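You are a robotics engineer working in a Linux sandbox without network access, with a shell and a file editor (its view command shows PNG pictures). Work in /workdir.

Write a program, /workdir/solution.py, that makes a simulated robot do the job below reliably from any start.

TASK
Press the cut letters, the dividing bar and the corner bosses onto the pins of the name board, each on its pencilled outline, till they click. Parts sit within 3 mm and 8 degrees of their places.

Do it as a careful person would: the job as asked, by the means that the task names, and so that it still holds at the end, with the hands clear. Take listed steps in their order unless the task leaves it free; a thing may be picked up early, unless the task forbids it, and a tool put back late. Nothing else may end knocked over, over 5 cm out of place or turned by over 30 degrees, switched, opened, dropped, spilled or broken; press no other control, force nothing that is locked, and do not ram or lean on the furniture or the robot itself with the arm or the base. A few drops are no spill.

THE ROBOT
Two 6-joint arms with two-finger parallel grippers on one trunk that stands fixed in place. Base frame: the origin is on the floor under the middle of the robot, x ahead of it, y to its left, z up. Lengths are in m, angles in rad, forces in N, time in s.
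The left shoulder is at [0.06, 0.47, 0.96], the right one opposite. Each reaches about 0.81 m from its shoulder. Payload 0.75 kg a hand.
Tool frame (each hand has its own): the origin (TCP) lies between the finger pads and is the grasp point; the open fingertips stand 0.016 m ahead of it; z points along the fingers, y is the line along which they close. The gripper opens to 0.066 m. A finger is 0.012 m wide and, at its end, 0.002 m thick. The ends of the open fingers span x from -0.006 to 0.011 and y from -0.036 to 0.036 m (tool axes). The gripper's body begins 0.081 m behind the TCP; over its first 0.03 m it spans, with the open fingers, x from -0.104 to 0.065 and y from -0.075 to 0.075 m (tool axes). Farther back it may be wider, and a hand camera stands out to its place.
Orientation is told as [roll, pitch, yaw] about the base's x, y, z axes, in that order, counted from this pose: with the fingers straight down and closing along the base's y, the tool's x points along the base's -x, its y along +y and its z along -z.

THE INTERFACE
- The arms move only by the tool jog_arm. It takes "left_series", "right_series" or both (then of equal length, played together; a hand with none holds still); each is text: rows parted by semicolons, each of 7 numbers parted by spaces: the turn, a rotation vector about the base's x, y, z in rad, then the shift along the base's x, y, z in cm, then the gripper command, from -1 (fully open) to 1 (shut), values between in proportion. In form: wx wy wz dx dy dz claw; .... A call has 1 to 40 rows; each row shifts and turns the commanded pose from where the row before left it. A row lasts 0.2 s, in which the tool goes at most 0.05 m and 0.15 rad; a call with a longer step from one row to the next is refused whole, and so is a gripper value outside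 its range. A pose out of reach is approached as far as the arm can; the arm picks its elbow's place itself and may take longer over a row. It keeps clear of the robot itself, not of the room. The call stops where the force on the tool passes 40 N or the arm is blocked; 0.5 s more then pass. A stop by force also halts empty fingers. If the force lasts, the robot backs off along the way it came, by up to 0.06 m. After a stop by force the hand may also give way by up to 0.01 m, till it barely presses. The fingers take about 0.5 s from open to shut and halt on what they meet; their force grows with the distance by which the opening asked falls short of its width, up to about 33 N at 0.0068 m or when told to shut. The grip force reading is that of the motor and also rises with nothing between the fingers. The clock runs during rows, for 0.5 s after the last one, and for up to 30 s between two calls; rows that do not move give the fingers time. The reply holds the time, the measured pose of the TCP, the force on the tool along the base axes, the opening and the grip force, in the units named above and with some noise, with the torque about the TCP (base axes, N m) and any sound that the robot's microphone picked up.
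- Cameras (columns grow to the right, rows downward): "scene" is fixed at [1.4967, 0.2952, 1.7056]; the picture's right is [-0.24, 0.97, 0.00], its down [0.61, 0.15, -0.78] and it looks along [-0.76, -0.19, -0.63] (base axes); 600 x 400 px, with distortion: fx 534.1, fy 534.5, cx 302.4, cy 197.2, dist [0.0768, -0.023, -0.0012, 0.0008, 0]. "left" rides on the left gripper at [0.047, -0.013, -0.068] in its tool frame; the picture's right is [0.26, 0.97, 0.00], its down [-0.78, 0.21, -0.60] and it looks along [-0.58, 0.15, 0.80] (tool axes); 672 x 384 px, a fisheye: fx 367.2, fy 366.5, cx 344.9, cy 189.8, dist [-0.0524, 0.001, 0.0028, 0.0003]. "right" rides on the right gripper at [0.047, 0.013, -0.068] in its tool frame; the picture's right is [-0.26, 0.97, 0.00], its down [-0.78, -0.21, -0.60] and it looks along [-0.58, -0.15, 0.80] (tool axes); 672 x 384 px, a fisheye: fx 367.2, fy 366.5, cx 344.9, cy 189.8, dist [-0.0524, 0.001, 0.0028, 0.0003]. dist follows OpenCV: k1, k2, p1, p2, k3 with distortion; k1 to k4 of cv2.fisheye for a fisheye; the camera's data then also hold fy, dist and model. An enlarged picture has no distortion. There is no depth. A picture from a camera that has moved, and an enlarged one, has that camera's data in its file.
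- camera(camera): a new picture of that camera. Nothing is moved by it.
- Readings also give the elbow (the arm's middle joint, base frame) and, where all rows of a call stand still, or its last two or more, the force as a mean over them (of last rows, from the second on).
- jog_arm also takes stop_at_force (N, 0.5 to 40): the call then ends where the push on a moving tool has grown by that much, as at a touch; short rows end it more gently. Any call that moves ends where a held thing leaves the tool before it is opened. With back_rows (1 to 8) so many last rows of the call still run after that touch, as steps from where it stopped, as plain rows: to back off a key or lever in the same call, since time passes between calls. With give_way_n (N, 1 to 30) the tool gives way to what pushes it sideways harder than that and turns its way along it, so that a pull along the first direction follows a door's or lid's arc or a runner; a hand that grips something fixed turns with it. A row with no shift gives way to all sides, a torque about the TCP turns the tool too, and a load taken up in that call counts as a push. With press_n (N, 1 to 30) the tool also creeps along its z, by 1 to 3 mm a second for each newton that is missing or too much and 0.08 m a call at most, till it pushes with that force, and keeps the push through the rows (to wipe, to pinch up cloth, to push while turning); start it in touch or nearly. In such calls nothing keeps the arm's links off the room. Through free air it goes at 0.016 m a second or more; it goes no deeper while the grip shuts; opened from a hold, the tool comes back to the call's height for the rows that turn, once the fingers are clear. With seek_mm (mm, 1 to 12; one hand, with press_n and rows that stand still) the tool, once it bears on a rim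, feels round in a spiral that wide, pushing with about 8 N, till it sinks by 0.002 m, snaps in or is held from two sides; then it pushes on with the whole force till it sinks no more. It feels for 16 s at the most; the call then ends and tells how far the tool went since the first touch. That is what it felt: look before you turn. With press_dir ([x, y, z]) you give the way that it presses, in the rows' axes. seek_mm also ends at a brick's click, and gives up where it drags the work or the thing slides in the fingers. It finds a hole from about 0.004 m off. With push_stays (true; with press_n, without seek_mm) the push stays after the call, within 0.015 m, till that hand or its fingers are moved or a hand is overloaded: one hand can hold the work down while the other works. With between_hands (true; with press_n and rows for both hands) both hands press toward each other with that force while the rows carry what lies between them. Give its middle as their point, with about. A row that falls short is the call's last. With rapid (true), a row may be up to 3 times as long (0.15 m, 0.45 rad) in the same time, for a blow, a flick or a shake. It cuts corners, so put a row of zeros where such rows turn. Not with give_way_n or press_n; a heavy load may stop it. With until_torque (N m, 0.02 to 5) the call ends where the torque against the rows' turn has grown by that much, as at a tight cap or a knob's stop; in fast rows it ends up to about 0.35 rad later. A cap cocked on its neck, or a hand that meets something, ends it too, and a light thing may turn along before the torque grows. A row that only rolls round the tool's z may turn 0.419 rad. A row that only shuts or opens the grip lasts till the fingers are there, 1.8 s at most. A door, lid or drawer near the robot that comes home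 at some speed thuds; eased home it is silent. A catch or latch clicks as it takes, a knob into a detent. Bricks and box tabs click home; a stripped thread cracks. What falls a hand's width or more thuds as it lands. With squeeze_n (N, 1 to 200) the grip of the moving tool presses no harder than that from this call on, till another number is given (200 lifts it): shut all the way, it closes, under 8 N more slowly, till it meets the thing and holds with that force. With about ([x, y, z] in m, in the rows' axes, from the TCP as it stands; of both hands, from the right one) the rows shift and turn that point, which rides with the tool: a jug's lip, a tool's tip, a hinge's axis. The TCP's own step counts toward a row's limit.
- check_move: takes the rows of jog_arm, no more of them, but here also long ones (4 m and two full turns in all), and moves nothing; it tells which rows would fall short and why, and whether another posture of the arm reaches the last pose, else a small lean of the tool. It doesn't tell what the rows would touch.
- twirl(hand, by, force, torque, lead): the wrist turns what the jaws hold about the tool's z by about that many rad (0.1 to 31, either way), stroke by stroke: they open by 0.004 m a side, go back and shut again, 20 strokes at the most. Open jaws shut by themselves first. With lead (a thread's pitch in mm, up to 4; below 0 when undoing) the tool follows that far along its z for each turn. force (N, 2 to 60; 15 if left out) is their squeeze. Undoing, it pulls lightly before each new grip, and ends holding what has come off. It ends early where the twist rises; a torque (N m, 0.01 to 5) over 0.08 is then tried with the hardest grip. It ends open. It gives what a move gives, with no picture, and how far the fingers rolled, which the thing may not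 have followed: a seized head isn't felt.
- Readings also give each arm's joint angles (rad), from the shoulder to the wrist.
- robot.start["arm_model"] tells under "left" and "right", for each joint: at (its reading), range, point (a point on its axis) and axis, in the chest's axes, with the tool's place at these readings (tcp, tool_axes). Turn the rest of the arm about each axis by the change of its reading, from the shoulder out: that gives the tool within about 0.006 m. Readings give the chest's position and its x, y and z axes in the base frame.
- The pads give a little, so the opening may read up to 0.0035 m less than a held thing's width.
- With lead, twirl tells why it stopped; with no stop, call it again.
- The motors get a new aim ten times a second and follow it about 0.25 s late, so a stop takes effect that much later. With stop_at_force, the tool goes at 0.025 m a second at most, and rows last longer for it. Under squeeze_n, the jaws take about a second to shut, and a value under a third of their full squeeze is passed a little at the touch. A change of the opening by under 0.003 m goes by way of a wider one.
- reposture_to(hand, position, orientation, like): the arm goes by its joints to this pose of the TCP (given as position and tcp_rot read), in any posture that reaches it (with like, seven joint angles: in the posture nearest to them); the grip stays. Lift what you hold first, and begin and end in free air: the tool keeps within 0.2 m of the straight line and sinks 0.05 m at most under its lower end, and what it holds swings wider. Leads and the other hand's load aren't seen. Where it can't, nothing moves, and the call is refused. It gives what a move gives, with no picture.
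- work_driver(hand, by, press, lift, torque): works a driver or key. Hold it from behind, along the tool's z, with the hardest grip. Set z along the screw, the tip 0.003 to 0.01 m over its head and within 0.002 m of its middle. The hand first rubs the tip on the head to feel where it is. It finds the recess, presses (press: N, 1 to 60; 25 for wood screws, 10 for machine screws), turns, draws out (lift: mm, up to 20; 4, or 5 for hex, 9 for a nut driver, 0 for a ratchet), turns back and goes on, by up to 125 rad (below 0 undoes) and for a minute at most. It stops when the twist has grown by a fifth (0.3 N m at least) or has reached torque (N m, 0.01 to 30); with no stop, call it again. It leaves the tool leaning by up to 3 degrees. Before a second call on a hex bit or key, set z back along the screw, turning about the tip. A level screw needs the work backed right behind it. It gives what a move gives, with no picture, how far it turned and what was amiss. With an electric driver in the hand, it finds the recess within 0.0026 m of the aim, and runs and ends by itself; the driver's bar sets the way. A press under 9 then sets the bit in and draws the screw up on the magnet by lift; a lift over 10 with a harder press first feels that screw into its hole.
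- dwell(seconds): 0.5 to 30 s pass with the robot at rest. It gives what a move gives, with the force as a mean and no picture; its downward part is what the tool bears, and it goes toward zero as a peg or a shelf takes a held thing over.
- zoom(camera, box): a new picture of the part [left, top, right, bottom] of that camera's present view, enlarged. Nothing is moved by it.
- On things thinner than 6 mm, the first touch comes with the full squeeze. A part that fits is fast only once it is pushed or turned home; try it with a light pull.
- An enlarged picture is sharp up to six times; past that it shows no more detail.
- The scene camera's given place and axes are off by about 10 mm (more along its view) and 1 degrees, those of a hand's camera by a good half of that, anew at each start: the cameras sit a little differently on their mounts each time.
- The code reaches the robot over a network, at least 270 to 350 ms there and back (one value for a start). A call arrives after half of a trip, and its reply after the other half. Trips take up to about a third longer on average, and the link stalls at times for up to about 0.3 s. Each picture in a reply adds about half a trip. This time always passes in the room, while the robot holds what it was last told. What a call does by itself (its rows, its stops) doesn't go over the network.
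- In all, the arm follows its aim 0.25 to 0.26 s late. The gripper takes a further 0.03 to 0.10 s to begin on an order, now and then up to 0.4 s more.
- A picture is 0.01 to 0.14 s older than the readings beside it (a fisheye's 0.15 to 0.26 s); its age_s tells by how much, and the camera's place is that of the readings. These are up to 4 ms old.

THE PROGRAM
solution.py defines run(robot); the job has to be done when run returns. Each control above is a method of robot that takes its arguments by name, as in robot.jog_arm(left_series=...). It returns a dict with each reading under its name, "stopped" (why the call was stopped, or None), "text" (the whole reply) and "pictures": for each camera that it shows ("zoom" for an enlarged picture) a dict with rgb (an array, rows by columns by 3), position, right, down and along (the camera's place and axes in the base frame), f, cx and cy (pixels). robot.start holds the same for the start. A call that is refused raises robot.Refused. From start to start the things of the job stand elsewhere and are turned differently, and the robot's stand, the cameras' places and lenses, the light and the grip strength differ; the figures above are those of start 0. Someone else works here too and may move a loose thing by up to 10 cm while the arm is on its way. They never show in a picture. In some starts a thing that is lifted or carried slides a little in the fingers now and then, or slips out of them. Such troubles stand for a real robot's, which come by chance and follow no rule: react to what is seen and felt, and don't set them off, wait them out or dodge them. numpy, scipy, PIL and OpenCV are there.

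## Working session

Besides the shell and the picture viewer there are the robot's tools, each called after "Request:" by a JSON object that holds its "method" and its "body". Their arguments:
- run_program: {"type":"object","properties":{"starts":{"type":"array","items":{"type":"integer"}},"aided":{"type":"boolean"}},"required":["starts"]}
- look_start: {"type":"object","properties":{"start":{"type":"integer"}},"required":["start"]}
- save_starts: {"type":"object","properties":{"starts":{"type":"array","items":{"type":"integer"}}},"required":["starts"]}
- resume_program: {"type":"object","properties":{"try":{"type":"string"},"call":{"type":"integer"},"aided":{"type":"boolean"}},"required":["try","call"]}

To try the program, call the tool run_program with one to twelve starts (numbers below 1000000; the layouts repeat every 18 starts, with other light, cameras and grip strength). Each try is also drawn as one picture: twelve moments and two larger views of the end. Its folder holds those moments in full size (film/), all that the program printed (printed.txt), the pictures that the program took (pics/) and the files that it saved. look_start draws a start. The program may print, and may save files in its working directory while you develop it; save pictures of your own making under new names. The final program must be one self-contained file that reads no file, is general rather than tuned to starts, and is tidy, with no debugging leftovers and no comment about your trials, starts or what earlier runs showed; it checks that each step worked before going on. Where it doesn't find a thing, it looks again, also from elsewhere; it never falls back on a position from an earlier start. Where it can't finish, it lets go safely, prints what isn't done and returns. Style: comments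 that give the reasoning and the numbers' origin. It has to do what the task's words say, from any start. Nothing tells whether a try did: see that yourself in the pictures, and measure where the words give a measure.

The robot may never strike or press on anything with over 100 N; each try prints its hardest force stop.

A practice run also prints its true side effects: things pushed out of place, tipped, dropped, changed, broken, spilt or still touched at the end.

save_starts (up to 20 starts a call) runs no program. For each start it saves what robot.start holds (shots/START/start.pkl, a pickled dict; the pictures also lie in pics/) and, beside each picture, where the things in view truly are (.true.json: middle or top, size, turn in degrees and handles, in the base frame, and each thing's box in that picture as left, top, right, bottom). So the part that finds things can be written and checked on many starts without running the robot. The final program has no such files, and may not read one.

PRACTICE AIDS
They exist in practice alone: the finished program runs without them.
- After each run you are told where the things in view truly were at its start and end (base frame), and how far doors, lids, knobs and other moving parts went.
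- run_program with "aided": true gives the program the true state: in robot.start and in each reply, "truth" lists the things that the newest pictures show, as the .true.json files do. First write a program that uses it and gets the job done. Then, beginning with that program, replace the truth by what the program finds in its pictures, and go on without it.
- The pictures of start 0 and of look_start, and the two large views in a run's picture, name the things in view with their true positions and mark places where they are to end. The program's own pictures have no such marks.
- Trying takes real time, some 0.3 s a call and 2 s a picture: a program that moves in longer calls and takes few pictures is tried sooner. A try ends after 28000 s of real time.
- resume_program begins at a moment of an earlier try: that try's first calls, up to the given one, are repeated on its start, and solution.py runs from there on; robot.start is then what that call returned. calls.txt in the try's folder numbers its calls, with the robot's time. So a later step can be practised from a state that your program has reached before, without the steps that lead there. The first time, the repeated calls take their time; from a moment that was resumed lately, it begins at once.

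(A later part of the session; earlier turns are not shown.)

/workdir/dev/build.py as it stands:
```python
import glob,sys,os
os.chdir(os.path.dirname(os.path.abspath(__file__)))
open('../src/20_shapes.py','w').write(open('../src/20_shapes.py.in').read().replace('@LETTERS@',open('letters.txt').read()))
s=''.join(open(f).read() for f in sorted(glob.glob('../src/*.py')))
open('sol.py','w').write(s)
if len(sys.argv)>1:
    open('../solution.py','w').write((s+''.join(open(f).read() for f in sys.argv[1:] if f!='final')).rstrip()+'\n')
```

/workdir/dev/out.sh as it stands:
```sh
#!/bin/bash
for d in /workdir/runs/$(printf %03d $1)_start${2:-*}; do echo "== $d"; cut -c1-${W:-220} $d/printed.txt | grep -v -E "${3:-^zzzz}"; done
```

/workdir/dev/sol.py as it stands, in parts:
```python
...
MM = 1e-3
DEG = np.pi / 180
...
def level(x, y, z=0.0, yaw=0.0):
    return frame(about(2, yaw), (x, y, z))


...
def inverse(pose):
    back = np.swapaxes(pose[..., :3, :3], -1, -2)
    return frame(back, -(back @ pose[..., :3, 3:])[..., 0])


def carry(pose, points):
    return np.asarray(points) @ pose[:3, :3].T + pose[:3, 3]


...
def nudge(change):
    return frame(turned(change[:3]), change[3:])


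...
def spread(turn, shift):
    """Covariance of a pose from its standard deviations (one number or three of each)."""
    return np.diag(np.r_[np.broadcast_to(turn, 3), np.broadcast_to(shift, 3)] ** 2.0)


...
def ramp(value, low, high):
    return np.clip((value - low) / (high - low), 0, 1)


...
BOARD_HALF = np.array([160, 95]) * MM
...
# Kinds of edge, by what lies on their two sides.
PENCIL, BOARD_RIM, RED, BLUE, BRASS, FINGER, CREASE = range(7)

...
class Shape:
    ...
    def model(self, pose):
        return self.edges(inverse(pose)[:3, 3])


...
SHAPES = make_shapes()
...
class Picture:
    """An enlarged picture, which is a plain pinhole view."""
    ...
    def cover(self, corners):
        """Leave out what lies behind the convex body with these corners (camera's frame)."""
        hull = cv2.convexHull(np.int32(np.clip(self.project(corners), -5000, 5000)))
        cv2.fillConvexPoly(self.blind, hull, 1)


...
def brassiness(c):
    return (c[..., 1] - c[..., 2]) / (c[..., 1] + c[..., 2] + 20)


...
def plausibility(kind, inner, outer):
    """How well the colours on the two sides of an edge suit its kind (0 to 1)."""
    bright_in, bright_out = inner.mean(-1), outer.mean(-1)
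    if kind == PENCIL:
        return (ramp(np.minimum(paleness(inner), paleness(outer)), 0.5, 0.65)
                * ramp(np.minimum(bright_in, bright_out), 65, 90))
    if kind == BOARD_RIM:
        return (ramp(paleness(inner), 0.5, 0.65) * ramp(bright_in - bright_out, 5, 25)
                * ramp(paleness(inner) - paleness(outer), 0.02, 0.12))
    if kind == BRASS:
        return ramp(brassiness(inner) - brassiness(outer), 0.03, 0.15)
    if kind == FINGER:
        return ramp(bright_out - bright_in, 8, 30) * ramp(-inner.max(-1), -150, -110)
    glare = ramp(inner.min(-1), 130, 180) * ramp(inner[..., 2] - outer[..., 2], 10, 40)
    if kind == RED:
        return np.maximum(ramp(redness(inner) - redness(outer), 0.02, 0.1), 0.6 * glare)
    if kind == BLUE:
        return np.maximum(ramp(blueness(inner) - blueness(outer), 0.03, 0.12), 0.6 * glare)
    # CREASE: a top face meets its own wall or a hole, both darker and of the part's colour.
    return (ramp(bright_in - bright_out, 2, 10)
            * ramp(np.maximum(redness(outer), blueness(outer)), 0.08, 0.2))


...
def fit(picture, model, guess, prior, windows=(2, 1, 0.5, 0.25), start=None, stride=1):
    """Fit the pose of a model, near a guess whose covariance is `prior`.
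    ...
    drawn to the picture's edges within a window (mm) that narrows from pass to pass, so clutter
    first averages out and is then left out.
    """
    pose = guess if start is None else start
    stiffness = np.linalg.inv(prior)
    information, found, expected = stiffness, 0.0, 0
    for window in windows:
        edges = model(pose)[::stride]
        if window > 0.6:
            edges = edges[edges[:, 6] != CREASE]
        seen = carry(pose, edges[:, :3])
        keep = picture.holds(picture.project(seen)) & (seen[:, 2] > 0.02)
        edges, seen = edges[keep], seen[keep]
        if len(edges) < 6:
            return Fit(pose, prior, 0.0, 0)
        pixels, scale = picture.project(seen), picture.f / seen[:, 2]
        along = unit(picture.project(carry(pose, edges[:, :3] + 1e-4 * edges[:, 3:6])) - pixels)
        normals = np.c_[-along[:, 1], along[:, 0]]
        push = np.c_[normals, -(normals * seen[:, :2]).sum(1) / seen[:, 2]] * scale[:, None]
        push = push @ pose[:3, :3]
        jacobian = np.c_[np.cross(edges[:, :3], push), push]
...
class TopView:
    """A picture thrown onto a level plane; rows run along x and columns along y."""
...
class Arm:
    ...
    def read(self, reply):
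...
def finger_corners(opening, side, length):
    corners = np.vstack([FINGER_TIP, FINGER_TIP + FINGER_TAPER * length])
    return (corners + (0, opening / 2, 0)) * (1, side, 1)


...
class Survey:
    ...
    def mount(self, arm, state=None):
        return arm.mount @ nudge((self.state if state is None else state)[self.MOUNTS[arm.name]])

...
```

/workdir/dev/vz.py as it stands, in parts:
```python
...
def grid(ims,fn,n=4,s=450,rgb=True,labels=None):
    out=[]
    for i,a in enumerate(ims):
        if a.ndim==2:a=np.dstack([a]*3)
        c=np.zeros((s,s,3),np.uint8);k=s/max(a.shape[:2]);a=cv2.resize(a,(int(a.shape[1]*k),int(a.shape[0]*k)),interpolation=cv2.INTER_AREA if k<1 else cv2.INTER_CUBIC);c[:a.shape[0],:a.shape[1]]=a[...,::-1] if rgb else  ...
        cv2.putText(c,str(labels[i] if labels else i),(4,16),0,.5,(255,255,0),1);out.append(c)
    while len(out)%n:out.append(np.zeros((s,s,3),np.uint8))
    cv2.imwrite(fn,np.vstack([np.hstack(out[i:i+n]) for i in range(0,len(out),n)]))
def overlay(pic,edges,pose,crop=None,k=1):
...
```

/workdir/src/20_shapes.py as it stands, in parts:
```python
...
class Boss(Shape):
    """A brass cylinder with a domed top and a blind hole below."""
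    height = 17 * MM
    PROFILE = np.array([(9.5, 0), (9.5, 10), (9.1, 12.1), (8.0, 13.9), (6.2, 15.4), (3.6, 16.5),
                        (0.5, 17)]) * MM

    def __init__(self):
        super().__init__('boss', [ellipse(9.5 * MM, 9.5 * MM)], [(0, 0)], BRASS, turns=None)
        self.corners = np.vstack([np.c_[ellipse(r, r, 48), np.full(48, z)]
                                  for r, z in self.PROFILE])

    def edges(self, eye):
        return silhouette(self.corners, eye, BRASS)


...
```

View /workdir/v/a.png

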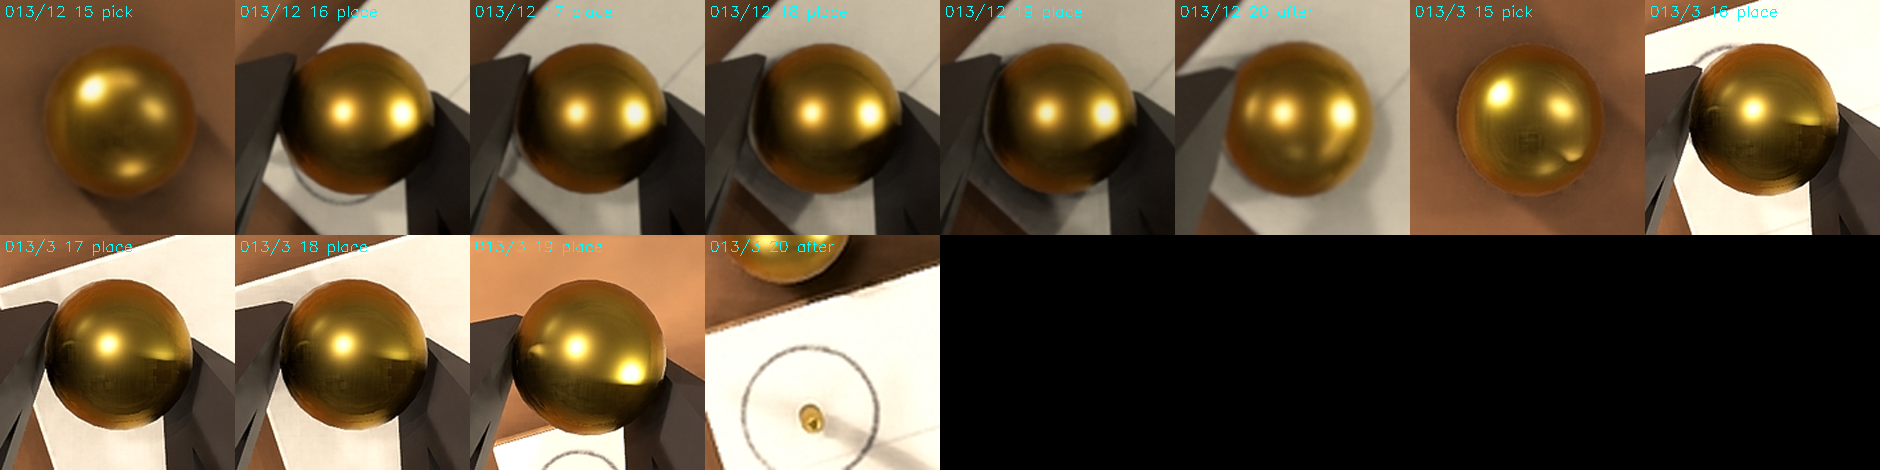

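```bash
cd /workdir/dev; python3 - <<'E'
p='../src/30_vision.py';s=open(p).read()
s=s.replace("""    if kind == FINGER:
""","""    if kind == BRASS_RIM:
        return ramp(brassiness(inner), 0.15, 0.3) * ramp(brassiness(inner) - brassiness(outer), 0, 0.1)
    if kind == FINGER:
""")
s=s.replace("""        if window > 0.6:
            edges = edges[edges[:, 6] != CREASE]
""","""        if window > 0.6:
            edges = edges[edges[:, 6] != CREASE]
        if window < 0.6:    # brass mirrors its surroundings at the rim: its colour ends 0.5 mm inside
            edges = np.c_[edges[:, :6], np.where(edges[:, 6] == BRASS, BRASS_RIM, edges[:, 6])]
""")
open(p,'w').write(s)
p='../src/20_shapes.py.in';s=open(p).read()
s=s.replace("BRASS, FINGER, CREASE = range(7)","BRASS, FINGER, CREASE, BRASS_RIM = range(8)")
open(p,'w').write(s)
E
python3 build.py; cat > b4.py <<'E'
import pickle,glob,sys
from sol import *;from vz import *
np.set_printoptions(suppress=True,linewidth=200,precision=2)
sh=SHAPES['boss'];ims=[]
for d,idx in (('013_start12',range(15,21)),('013_start3',range(15,20))):
    L=pickle.load(open('../runs/%s/D.pkl'%d,'rb'))
    for i in idx:
        l=L[i];p=Picture(l['pic']);mount=l['mount']@nudge(l['state'][12:18])
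        for side in(-1,1):p.cover(carry(inverse(mount),finger_corners(l['opening']-1*MM,side,65*MM)))
        g=l['fits'][0][1];o=''
        for w in ((2,1,1),(2,1,.5,.5,.25)):
            f=fit(p,sh.model,g,spread(.1*DEG,[.003,.003,.003]),w)
            o+=' | %.2f hand %s'%(f.share,(mount@f.pose)[:3,3]*1e3)
            if len(l['fits'])>1:
                r=(inverse(l['fits'][1][1])@f.pose)[:3,3];o+=' rel %s'%((r-np.sign(r)*[.146,.08,0])*1e3)
        print(d,i,o,np.sqrt(np.diag(f.cov))[3:]*1e3);ims.append(overlay(p,sh.model(f.pose),f.pose,20))
grid(ims,'../v/a.png',6,300)
E
python3 b4.py
```

```text
013_start12 15  | 0.97 hand [-24.94   3.81  55.06] | 0.48 hand [-23.74   3.56  52.68] [0.06 0.06 0.45]
013_start12 16  | 0.96 hand [-3.27  0.62 20.84] rel [ 1.47  5.2  23.54] | 0.84 hand [-2.38  0.36 19.05] rel [ 1.23  5.36 25.53] [0.06 0.07 0.38]
013_start12 17  | 0.97 hand [-3.19  0.59 20.72] rel [ 0.4  -0.41  8.27] | 0.87 hand [-2.34  0.36 19.08] rel [ 0.24 -0.25 10.12] [0.06 0.07 0.38]
013_start12 18  | 0.99 hand [-3.11  0.57 20.59] rel [ 0.18 -0.52 -0.23] | 0.85 hand [-2.27  0.32 18.9 ] rel [-0.02 -0.34  1.65] [0.06 0.07 0.38]
013_start12 19  | 0.99 hand [-3.06  0.55 20.49] rel [ 0.3  -0.48 -3.55] | 0.82 hand [-2.15  0.21 18.6 ] rel [ 0.04 -0.24 -1.46] [0.06 0.07 0.38]
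013_start12 20  | 1.00 hand [-22.08  -3.15  69.55] rel [ 0.5  -0.44 -7.82] | 0.94 hand [-20.43  -3.48  66.  ] rel [ 0.19 -0.15 -3.92] [0.06 0.07 0.51]
013_start3 15  | 1.00 hand [-8.88  0.68 56.99] | 0.65 hand [-8.14  0.45 54.89] [0.05 0.05 0.41]
013_start3 16  | 0.98 hand [-0.17  0.74 19.89] rel [ 2.42 -0.41 19.37] | 0.86 hand [ 0.62  0.45 18.3 ] rel [ 2.27 -0.11 21.13] [0.07 0.06 0.36]
013_start3 17  | 0.97 hand [-0.23  0.84 20.08] rel [0.61 2.06 9.2 ] | 0.82 hand [ 0.65  0.44 18.29] rel [ 0.37  2.42 11.18] [0.07 0.06 0.36]
013_start3 18  | 0.98 hand [-0.22  0.85 20.09] rel [0.87 1.92 5.95] | 0.83 hand [ 0.61  0.46 18.36] rel [0.63 2.25 7.87] [0.07 0.06 0.36]
013_start3 19  | 0.95 hand [ 3.19  0.66 15.94] rel [ 5.75 28.18 39.42] | 0.86 hand [ 3.88  0.4  14.4 ] rel [ 5.56 28.22 41.11] [0.06 0.06 0.34]
```

```bash
cd /workdir/dev; sed -i 's/PROFILE = np.array(\[(9.5, 0), (9.5, 10), (9.1, 12.1), (8.0, 13.9)/PROFILE = np.array([(9.35, 0), (9.35, 10), (9.0, 12.1), (7.9, 13.9)/' ../src/20_shapes.py.in; W=170 ./out.sh 13 12 '^   T|extra|^\[|^ +[-0-9]' | sed -n 8,95p; python3 - <<'E'
import pickle
TR=pickle.load(open('TR.pkl','rb'))
seen={}
for L,tr in TR.items():
    for t in tr[14:]:seen.setdefault(t['name'],[]).append((t['centre'],t.get('size'),t.get('foot_top_z')))
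import numpy as np
for n,v in seen.items():
    c=np.array([a[0] for a in v]);print(n,len(v),c.min(0),c.max(0),v[0][1],v[0][2])
E
```

```text
PART 8 o 2.0000000000000004 [   0.     0.  1570.8   37.1    0. ] 29.999999999999996
 part o 0.81 [ 0.18 -0.8  -0.96  4.47 -3.75 -1.96]
  at [ 0.22 -0.16 -0.08] [ 0.75  0.47 -0.29] t 56.8 slack [ 2. 20.  5.  3.  4.  3.] sag [ 1.68 21.45  9.31 -3.25 -2.36 -0.73]
  at [ 0.34 -0.02 -0.13] [-0.23  0.62 -0.66] t 58.3 slack [ 2. 20.  5.  3.  4.  3.] sag [ 1.68 21.03  9.31 -3.25 -6.23 -0.12]
  grip 0.036 0.0371 32.9 59.9
  lifted 0.036
 part o 0.60 [ 0.79 -0.95 -0.56  0.52 -0.06 -0.65]
 board 0.92 320 [ 0.03  0.13  0.13 -1.82  0.9   0.25]
 REL [ 0.91 -1.33 -0.69  0.61 -1.26 22.52]
   c [-0.03  0.15 -0.14 -1.03 -1.75 13.9 ] lag [ 5.81  5.03 13.89 -0.73 -4.1   6.28] F [-5.   8.9  2.9]
   c [-0.04  0.14  0.15 -0.63 -0.55 13.7 ] lag [5.62 6.41 8.62 1.98 2.65 6.13] F [-3.9  6.9  1.9]
   c [-0.03  0.22  0.2  -0.84 -0.33 13.39] lag [5.9  4.71 9.15 2.48 6.39 6.27] F [-3.2  8.3  2.2]
   c [-0.05  0.31  0.14 -0.37 -0.16 11.5 ] lag [6.28 7.51 6.97 2.25 8.42 6.25] F [-3.9  8.   1.5]
 part o 0.64 [-0.42 -0.15 -0.04  0.03 -0.07  0.05]
 board 0.85 254 [ 0.04  0.08  0.01  0.22 -0.07  0.38]
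 REL [-0.52  0.06  0.11  0.36 -0.1  11.17]
   cd [-0.53  0.06  0.11  0.36 -0.11 11.17] lag [5.93 8.35 5.84 4.13 6.95 5.75] F [-3.9  8.   1.5]
   cd [-0.46  0.12  0.17  0.13  0.18 11.56] lag [6.05 6.46 4.9  4.14 9.54 6.52] F [-2.6  5.4  2.9]
   cd [-0.52  0.2   0.13 -0.18  0.16 10.32] lag [5.3  7.12 4.57 5.32 9.1  5.56] F [-3.2  5.7  3.5]
   cd [-0.57  0.46 -0.13 -0.63  0.46  9.13] lag [ 4.08  7.89  3.87  6.06 10.15 -0.6 ] F [-2.8  4.   2.9]
   cd [-0.58  0.39 -0.22 -0.19  0.44  8.43] lag [ 3.29  7.27  4.32  5.72  8.73 -2.33] F [-2.4  4.   2.9]
   cd [-0.59  0.24 -0.2   0.27  0.54  8.21] lag [ 2.53  6.19  3.91  5.89  7.39 -2.84] F [-0.8  1.6  2.5]
   cd [-0.56  0.11  0.07  0.46  0.54  7.81] lag [2.38 6.43 2.19 4.94 7.59 2.01] F [-0.6  0.9  3.4]
   cd [-0.56  0.1  -0.04  0.37  0.53  7.51] lag [1.52 5.3  2.51 4.94 5.32 0.93] F [-1.2  2.1  2.6]
   cd [-0.56  0.05  0.04  0.47  0.62  7.32] lag [0.74 4.79 1.02 5.59 4.92 1.54] F [-0.5 -1.4  4.4]
   cd [-0.42  0.1  -0.02  0.19  0.66  6.24] lag [0.62 5.51 1.88 0.78 2.19 5.8 ] F [-0.4  1.8  2.5]
   cd [-0.33  0.3  -0.14 -0.23  0.71  5.56] lag [ 0.32  5.83  1.59 -2.43  2.87  5.22] F [ 0.1 -0.2  2.1]
   cd [-0.48  0.3  -0.17 -0.22  0.18  5.03] lag [-0.57  4.77  1.6   0.46  3.    1.18] F [ 1.3 -1.5  2.9]
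   cd [-0.5   0.32 -0.17 -0.32  0.09  4.74] lag [-0.75  3.2   2.37  0.46  3.79  0.03] F [-0.3  2.8  2.6]
   cd [-0.56  0.39 -0.18 -0.38 -0.15  3.82] lag [-0.69  3.11  2.25  1.24  5.18 -1.85] F [-0.5  1.5  4.1]
   cd [-0.57  0.4  -0.16 -0.56 -0.24  3.01] lag [-0.55  2.25  3.74  0.8   5.63 -1.86] F [0.8 0.4 3.4]
   cd [-0.64  0.57 -0.15 -0.95 -0.65  1.41] lag [ 0.03  4.89  4.02  1.11  7.47 -2.7 ] F [-2.7  6.3  2.8]
 part o 0.67 [ 0.26  0.22 -0.39 -0.    0.04  0.07]
 board 0.96 221 [ 0.08  0.11 -0.08  0.52 -0.28  0.31]
 REL [-0.38  0.64 -0.47  0.12 -0.18  1.13]
  Jz [ 0.   -0.54 -0.28 -0.08  0.    0.  ]
   p 2 [-0.42  0.66 -0.25 -0.45 -0.45 -0.57] lag [  0.47  -2.84   1.91 -10.58   7.39   0.43] F [-1.9  5.3  6.3] snap
   rel [-0.47  0.66 -0.26 -0.45 -0.37 -0.57]
 part o 0.66 [ 0.21 -0.14  0.71  0.01  0.03  0.08]
 board 0.96 216 [ 0.05  0.05 -0.17  0.66 -0.39  0.5 ]
 REL [-0.33  0.45  0.59  0.15 -0.05 -0.44]
 part o 0.73 [ 2.26 -1.13  0.25 -1.17 -0.52 -1.6 ]
 board 0.96 488 [ 0.12  0.02 -0.09  1.53 -0.2   0.53]
 FINAL [ 2.29 -1.04  0.46  0.28  0.38 -1.76]
PART 6 la 0.004678512154239372 [   0.2     0.39 4886.92   50.47    4.68] 29.999999999999996
 part la 0.79 [-0.46 -0.32 -0.97 -4.58  1.4  -1.51]
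  at [ 0.23 -0.12 -0.09] [ 0.2   1.04 -0.52] t 118.8 slack [ 2. 20.  5.  3.  4.  3.] sag [ 2.48 24.33  5.67 -2.5  -5.63  4.17]
  at [ 0.22  0.08 -0.03] [-0.47  0.58 -0.32] t 123.2 slack [ 2. 20.  5.  3.  4.  3.] sag [ 0.86 23.72  5.19 -2.5  -4.96  4.17]
  grip 0.0496 0.05047241826688778 33.2 125.0
  lifted 0.0496
 part la 0.54 [-0.31  0.58 -0.37 -0.92  0.32 -0.3 ]
 board 0.94 723 [ 0.07 -0.04 -0.2  -0.84 -2.04 -1.25]
 REL [-0.5   0.66 -0.19  1.21 -1.53 23.02]
   c [ 0.54 -0.27 -0.    1.88  2.63 17.48] lag [ 3.36  4.56 -5.13 -4.84  5.22  8.26] F [ 1.8 -1.6  2.7]
   c [ 0.37 -0.3  -0.09  1.46  1.34 15.81] lag [ 3.6   6.   -2.7  -3.13  0.7   4.39] F [-0.4 -0.3  2.6]
   c [ 0.15 -0.21 -0.08  0.43  0.21 14.95] lag [ 3.33  5.48 -0.09 -2.41 -0.85  2.88] F [ 2.3 -2.3  2.3]
   c [ 0.15 -0.22 -0.07 -0.27  0.49 14.46] lag [ 2.15  4.17  0.49 -2.57 -1.52  0.51] F [ 1.4 -0.8  2.7]
   c [-0.19 -0.02 -0.1  -1.06 -0.72 12.11] lag [ 1.43  7.78  0.77 -3.29  0.29 -0.41] F [-5.9  3.7  2.2]
   c [-0.13 -0.08 -0.07 -0.55 -0.52 11.9 ] lag [ 1.2   7.5   2.   -3.29  0.72 -0.95] F [ 2.3 -1.4  2.3]
   c [-0.16 -0.09  0.03 -0.52 -0.62 11.71] lag [ 0.6   7.39  3.82 -2.44  1.15 -0.86] F [ 0.5 -0.2  2.2]
   c [-0.19 -0.07  0.11 -0.52 -0.76 11.62] lag [ 0.11  7.03  5.81 -1.59  1.95  0.04] F [-4.8  2.4  0.8]
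 part la 0.62 [ 0.2  -0.22  0.08  0.02 -0.    0.05]
 board 0.88 579 [-0.05  0.01  0.    0.14  0.22 -0.37]
 REL [ 0.07 -0.28  0.11 -0.54 -0.78 11.75]
   cd [ 0.06 -0.28  0.11 -0.54 -0.79 11.76] lag [ 0.53  5.45  8.39 -1.18  2.47  0.05] F [-4.   2.4  2.1]
   cd [ 0.14 -0.25  0.12 -0.4  -0.15 11.44] lag [-0.02  4.44  8.13 -1.39  4.29  0.97] F [-4.2  2.5  1.6]
   cd [ 0.14 -0.25  0.18 -0.59  0.05 10.64] lag [-1.41  3.64  9.48 -0.76  3.79  0.96] F [-7.   4.1  2.5]
   cd [ 0.12 -0.23  0.17 -0.47 -0.13  9.73] lag [-2.23  3.18 10.65 -0.16  3.59  1.09] F [-6.   3.8  2.8]
   cd [ 0.13 -0.23  0.17 -0.19  0.04  8.94] lag [-2.92  3.09 10.53  0.68  3.78  1.45] F [-5.4  4.3  2.8]
   cd [ 0.12 -0.22  0.17 -0.28  0.05  8.25] lag [-3.79  2.37 11.27  1.39  3.62  1.53] F [-5.6  3.9  3.1]
   cd [ 0.16 -0.22  0.18 -0.28  0.33  7.44] lag [-4.88  2.03 11.43  1.96  2.94  1.62] F [-5.1  2.6  2.3]
   cd [ 0.09 -0.19  0.12  0.21  0.55  5.44] lag [-5.21  6.34  7.32  2.53  3.15  1.48] F [-8.9  5.9  1.4]
   cd [ 0.14 -0.19 -0.03  0.19  0.56  5.25] lag [-5.25  4.94  6.66  2.06  3.06  0.05] F [-2.2  2.5  1.6]
   cd [ 0.13 -0.2  -0.06  0.18  0.56  5.04] lag [-5.53  3.75  5.83  2.05  3.24 -1.12] F [-2.1  1.7  3.5]
   cd [ 0.17  0.07 -0.13  0.27  0.07  4.45] lag [-3.2   3.08  4.68 -1.76  3.59  2.26] F [-2.8  2.4  1.9]
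   cd [ 0.18  0.1  -0.15  0.24  0.07  3.97] lag [-2.37  2.12  4.33 -2.84  3.55  2.01] F [-0.2  2.6  2.5]
   cd [ 0.18  0.11 -0.14  0.15  0.07  3.26] lag [-1.83  1.44  4.39 -3.65  2.87  1.31] F [-0.7  2.2  3. ]
 part la 0.73 [ 0.52 -0.08  0.    0.    0.1   0.09]
 board 0.87 462 [-0.02  0.03 -0.02  0.23  0.11 -0.58]
 REL [ 0.68  0.03 -0.11  0.22 -0.22  3.51]
 SEEK t 158.9 [-2.1  0.5 -1. ] [ 0.68 -0.   -0.02 -0.01  0.28 -0.28]
 part la 0.72 [-1.23  0.16 -0.02 -0.03 -0.16  0.13]
 board 0.86 404 [-0.   -0.    0.01  0.16  0.34 -0.48]
 REL [-0.59  0.11 -0.09 -0.04 -0.05 -0.07]
 part la 0.70 [-2.35 -0.36 -0.04 -0.38 -0.71 -0.41]
 board 0.96 1046 [-0.07 -0.05 -0.03 -0.13 -0.19 -0.39]
 FINAL [-2.28 -0.42 -0.05 -0.05 -0.33 -0.63]
PART 12 boss 3.5527136788005317e-16 [  0.   -0.  523.6  19.    0. ] 29.999999999999996
set square 9 [0.593 0.276 0.741] [0.693 0.376 0.741] [0.17, 0.098, 0.002] [0.74, 0.742]
clip jaw 9 [0.57  0.437 0.754] [0.72  0.537 0.754] None None
binder clip 2 [0.575 0.435 0.748] [0.725 0.485 0.748] [0.05, 0.032, 0.017] [0.739, 0.756]
paper weight 1 [0.715 0.165 0.763] [0.715 0.165 0.763] [0.064, 0.064, 0.046] [0.74, 0.786]
```

```bash
cd /workdir/dev; cat x6.py | head -20; python3 - <<'E'
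import pickle
from sol import *
np.set_printoptions(suppress=True,linewidth=200,precision=2)
for n in range(18,36):
    P,bp,tr=pickle.load(open('/tmp/sc%d.pkl'%n,'rb'));P.rgb=np.float32(P.rgb)
    B=level(*tr[0]['centre'][:2],.752,tr[0]['yaw']*DEG);C=B@inverse(bp)
    V=TopView(P,C,.74,(.2,-.6),(.9,.8),2*MM)
    pts=np.array([t['centre'][:2] for t in tr[:14]]);h=cv2.convexHull(np.int32((pts-V.low)/V.cell)[:,::-1])
    m=cv2.fillConvexPoly(np.zeros(V.valid.shape,np.uint8),h,1)>0
    for t in tr[1:14]:m&=np.linalg.norm(V.points[...,:2]-t['centre'][:2],axis=-1)>(.06 if 'bar' not in t['name'] else .12)
    m&=(np.abs(carry(inverse(B),V.points)[...,:2])>BOARD_HALF+.025).any(-1)
    c=cv2.GaussianBlur(V.rgb,(0,0),1)[m]
    print(n,[np.percentile(f(c),[1,50,99]) for f in (redness,blueness,brassiness,paleness)],np.percentile(c.mean(-1),[1,50,99]))
E
```

```text
def main(robot):
    s=X(robot)
    for a in s.arms.values():a.take_up_again();a.sag[1]=.024;s.park(a)
    r=robot.camera(camera='scene');d=r['pictures']['scene'];LOG.append(dict(tag='plain',pic=d,truth=r.get('truth'),truth0=s.tr))
    C=inverse(camera_pose(d));g=np.array([(x,y,.74) for x in np.arange(.2,.85,.02) for y in np.arange(-.76,.77,.02)])
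    g=g[np.min([np.linalg.norm(g[:,:2]-sh[:2],axis=1) for sh in SHOULDER.values()],0)<.78]
    u=carry(C,g);u=u[:,:2]/u[:,2:];lim=np.array([d['cx'],d['cy']])/d['f'];u=u[(abs(u)<lim).all(1)]
    half=np.array([.165,.11]);lo,hi=u.min(0),u.max(0);n=np.ceil((hi-lo)/(1.85*half)).astype(int);k=0
    for x in np.linspace(lo[0]+half[0],hi[0]-half[0],n[0]):
        for y in np.linspace(lo[1]+half[1],hi[1]-half[1],n[1]):
            if (abs(u-(x,y))<half*.8).all(1).any():LOG.append(dict(tag='tile',pic=enlarge(robot,'scene',(x,y),half[0])['pictures']['zoom']));k+=1
    print('tiles',k,n)
    if abs(s.tr[0]['centre'][0]-.424)<.002:
        a=s.arms['left'];s.calibrate(a);c=np.array(s.tr[12]['centre']);hd=np.arctan2(c[1]-.47,c[0]-.06)+.5
        for back,lean,z in((0,30,.8),(.0,0,.8),(.04,-25,.79),(.1,-25,.785)):
            a.claw=-1;T=frame(leaning(hd,lean*DEG),(c[0]+back*np.cos(hd),c[1]+back*np.sin(hd),z));a.travel(s.sv.joints_for(a,T),.765)
            v=carry(inverse(s.sv.hand_camera(a)),c);s.pic(a,.25,v[:2]/v[2],tag='boss');LOG[-1]['C']=s.sv.hand_camera(a);LOG[-1]['c']=c
18 [array([-0.02,  0.03,  0.06]), array([-0.3 , -0.28, -0.03]), array([0.04, 0.24, 0.26]), array([0.3 , 0.34, 0.86])] [ 70.77  99.48 231.43]
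19 [array([0.  , 0.02, 0.03]), array([-0.25, -0.23, -0.21]), array([0.17, 0.19, 0.22]), array([0.36, 0.43, 0.45])] [ 73.71 127.51 139.27]
20 [array([-0.01,  0.01,  0.03]), array([-0.25, -0.23, -0.21]), array([0.18, 0.21, 0.23]), array([0.37, 0.42, 0.45])] [ 79.81 133.59 148.54]
21 [array([-0.03, -0.  ,  0.01]), array([-0.26, -0.25, -0.23]), array([0.21, 0.23, 0.27]), array([0.33, 0.37, 0.43])] [ 68.16  99.14 143.63]
22 [array([-0.03, -0.01,  0.02]), array([-0.24, -0.22, -0.2 ]), array([0.17, 0.2 , 0.22]), array([0.38, 0.44, 0.47])] [ 75.1  129.32 141.73]
23 [array([0.02, 0.03, 0.05]), array([-0.29, -0.27, -0.25]), array([0.2 , 0.23, 0.25]), array([0.33, 0.37, 0.4 ])] [ 81.8  130.07 150.09]
24 [array([-0.04,  0.  ,  0.03]), array([-0.25, -0.23, -0.2 ]), array([0.18, 0.2 , 0.23]), array([0.38, 0.42, 0.47])] [ 94.69 126.71 153.32]
25 [array([-0.01, -0.  ,  0.03]), array([-0.23, -0.21, -0.2 ]), array([0.16, 0.19, 0.21]), array([0.4 , 0.45, 0.48])] [ 90.17 133.69 149.6 ]
26 [array([-0.02, -0.  ,  0.04]), array([-0.26, -0.24, -0.22]), array([0.2 , 0.22, 0.24]), array([0.35, 0.41, 0.44])] [ 77.37 130.87 147.87]
27 [array([-0.03, -0.01,  0.  ]), array([-0.26, -0.24, -0.23]), array([0.22, 0.23, 0.25]), array([0.37, 0.41, 0.44])] [101.72 153.12 172.  ]
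28 [array([-0.02,  0.01,  0.04]), array([-0.25, -0.23, -0.2 ]), array([0.16, 0.2 , 0.22]), array([0.39, 0.43, 0.47])] [114.07 151.4  167.32]
29 [array([-0.05, -0.01,  0.  ]), array([-0.21, -0.19, -0.17]), array([0.14, 0.18, 0.22]), array([0.41, 0.5 , 0.53])] [ 75.01 133.4  154.41]
30 [array([-0.04, -0.01,  0.  ]), array([-0.23, -0.21, -0.18]), array([0.17, 0.2 , 0.23]), array([0.4 , 0.45, 0.51])] [ 86.42 143.4  155.55]
31 [array([-0.03, -0.  ,  0.02]), array([-0.27, -0.25, -0.23]), array([0.21, 0.23, 0.25]), array([0.37, 0.4 , 0.44])] [118.93 162.38 180.91]
32 [array([-0.03,  0.01,  0.03]), array([-0.27, -0.25, -0.04]), array([0.05, 0.23, 0.25]), array([0.33, 0.4 , 0.82])] [ 72.95 130.41 196.72]
33 [array([-0.05, -0.02, -0.01]), array([-0.23, -0.2 , -0.17]), array([0.16, 0.19, 0.22]), array([0.41, 0.5 , 0.55])] [108.47 207.4  226.51]
34 [array([-0.02, -0.  ,  0.03]), array([-0.24, -0.23, -0.21]), array([0.16, 0.21, 0.23]), array([0.39, 0.43, 0.46])] [ 97.18 137.79 149.17]
35 [array([0.  , 0.03, 0.04]), array([-0.29, -0.26, -0.24]), array([0.2 , 0.22, 0.25]), array([0.32, 0.38, 0.43])] [ 88.43 132.09 183.52]
```

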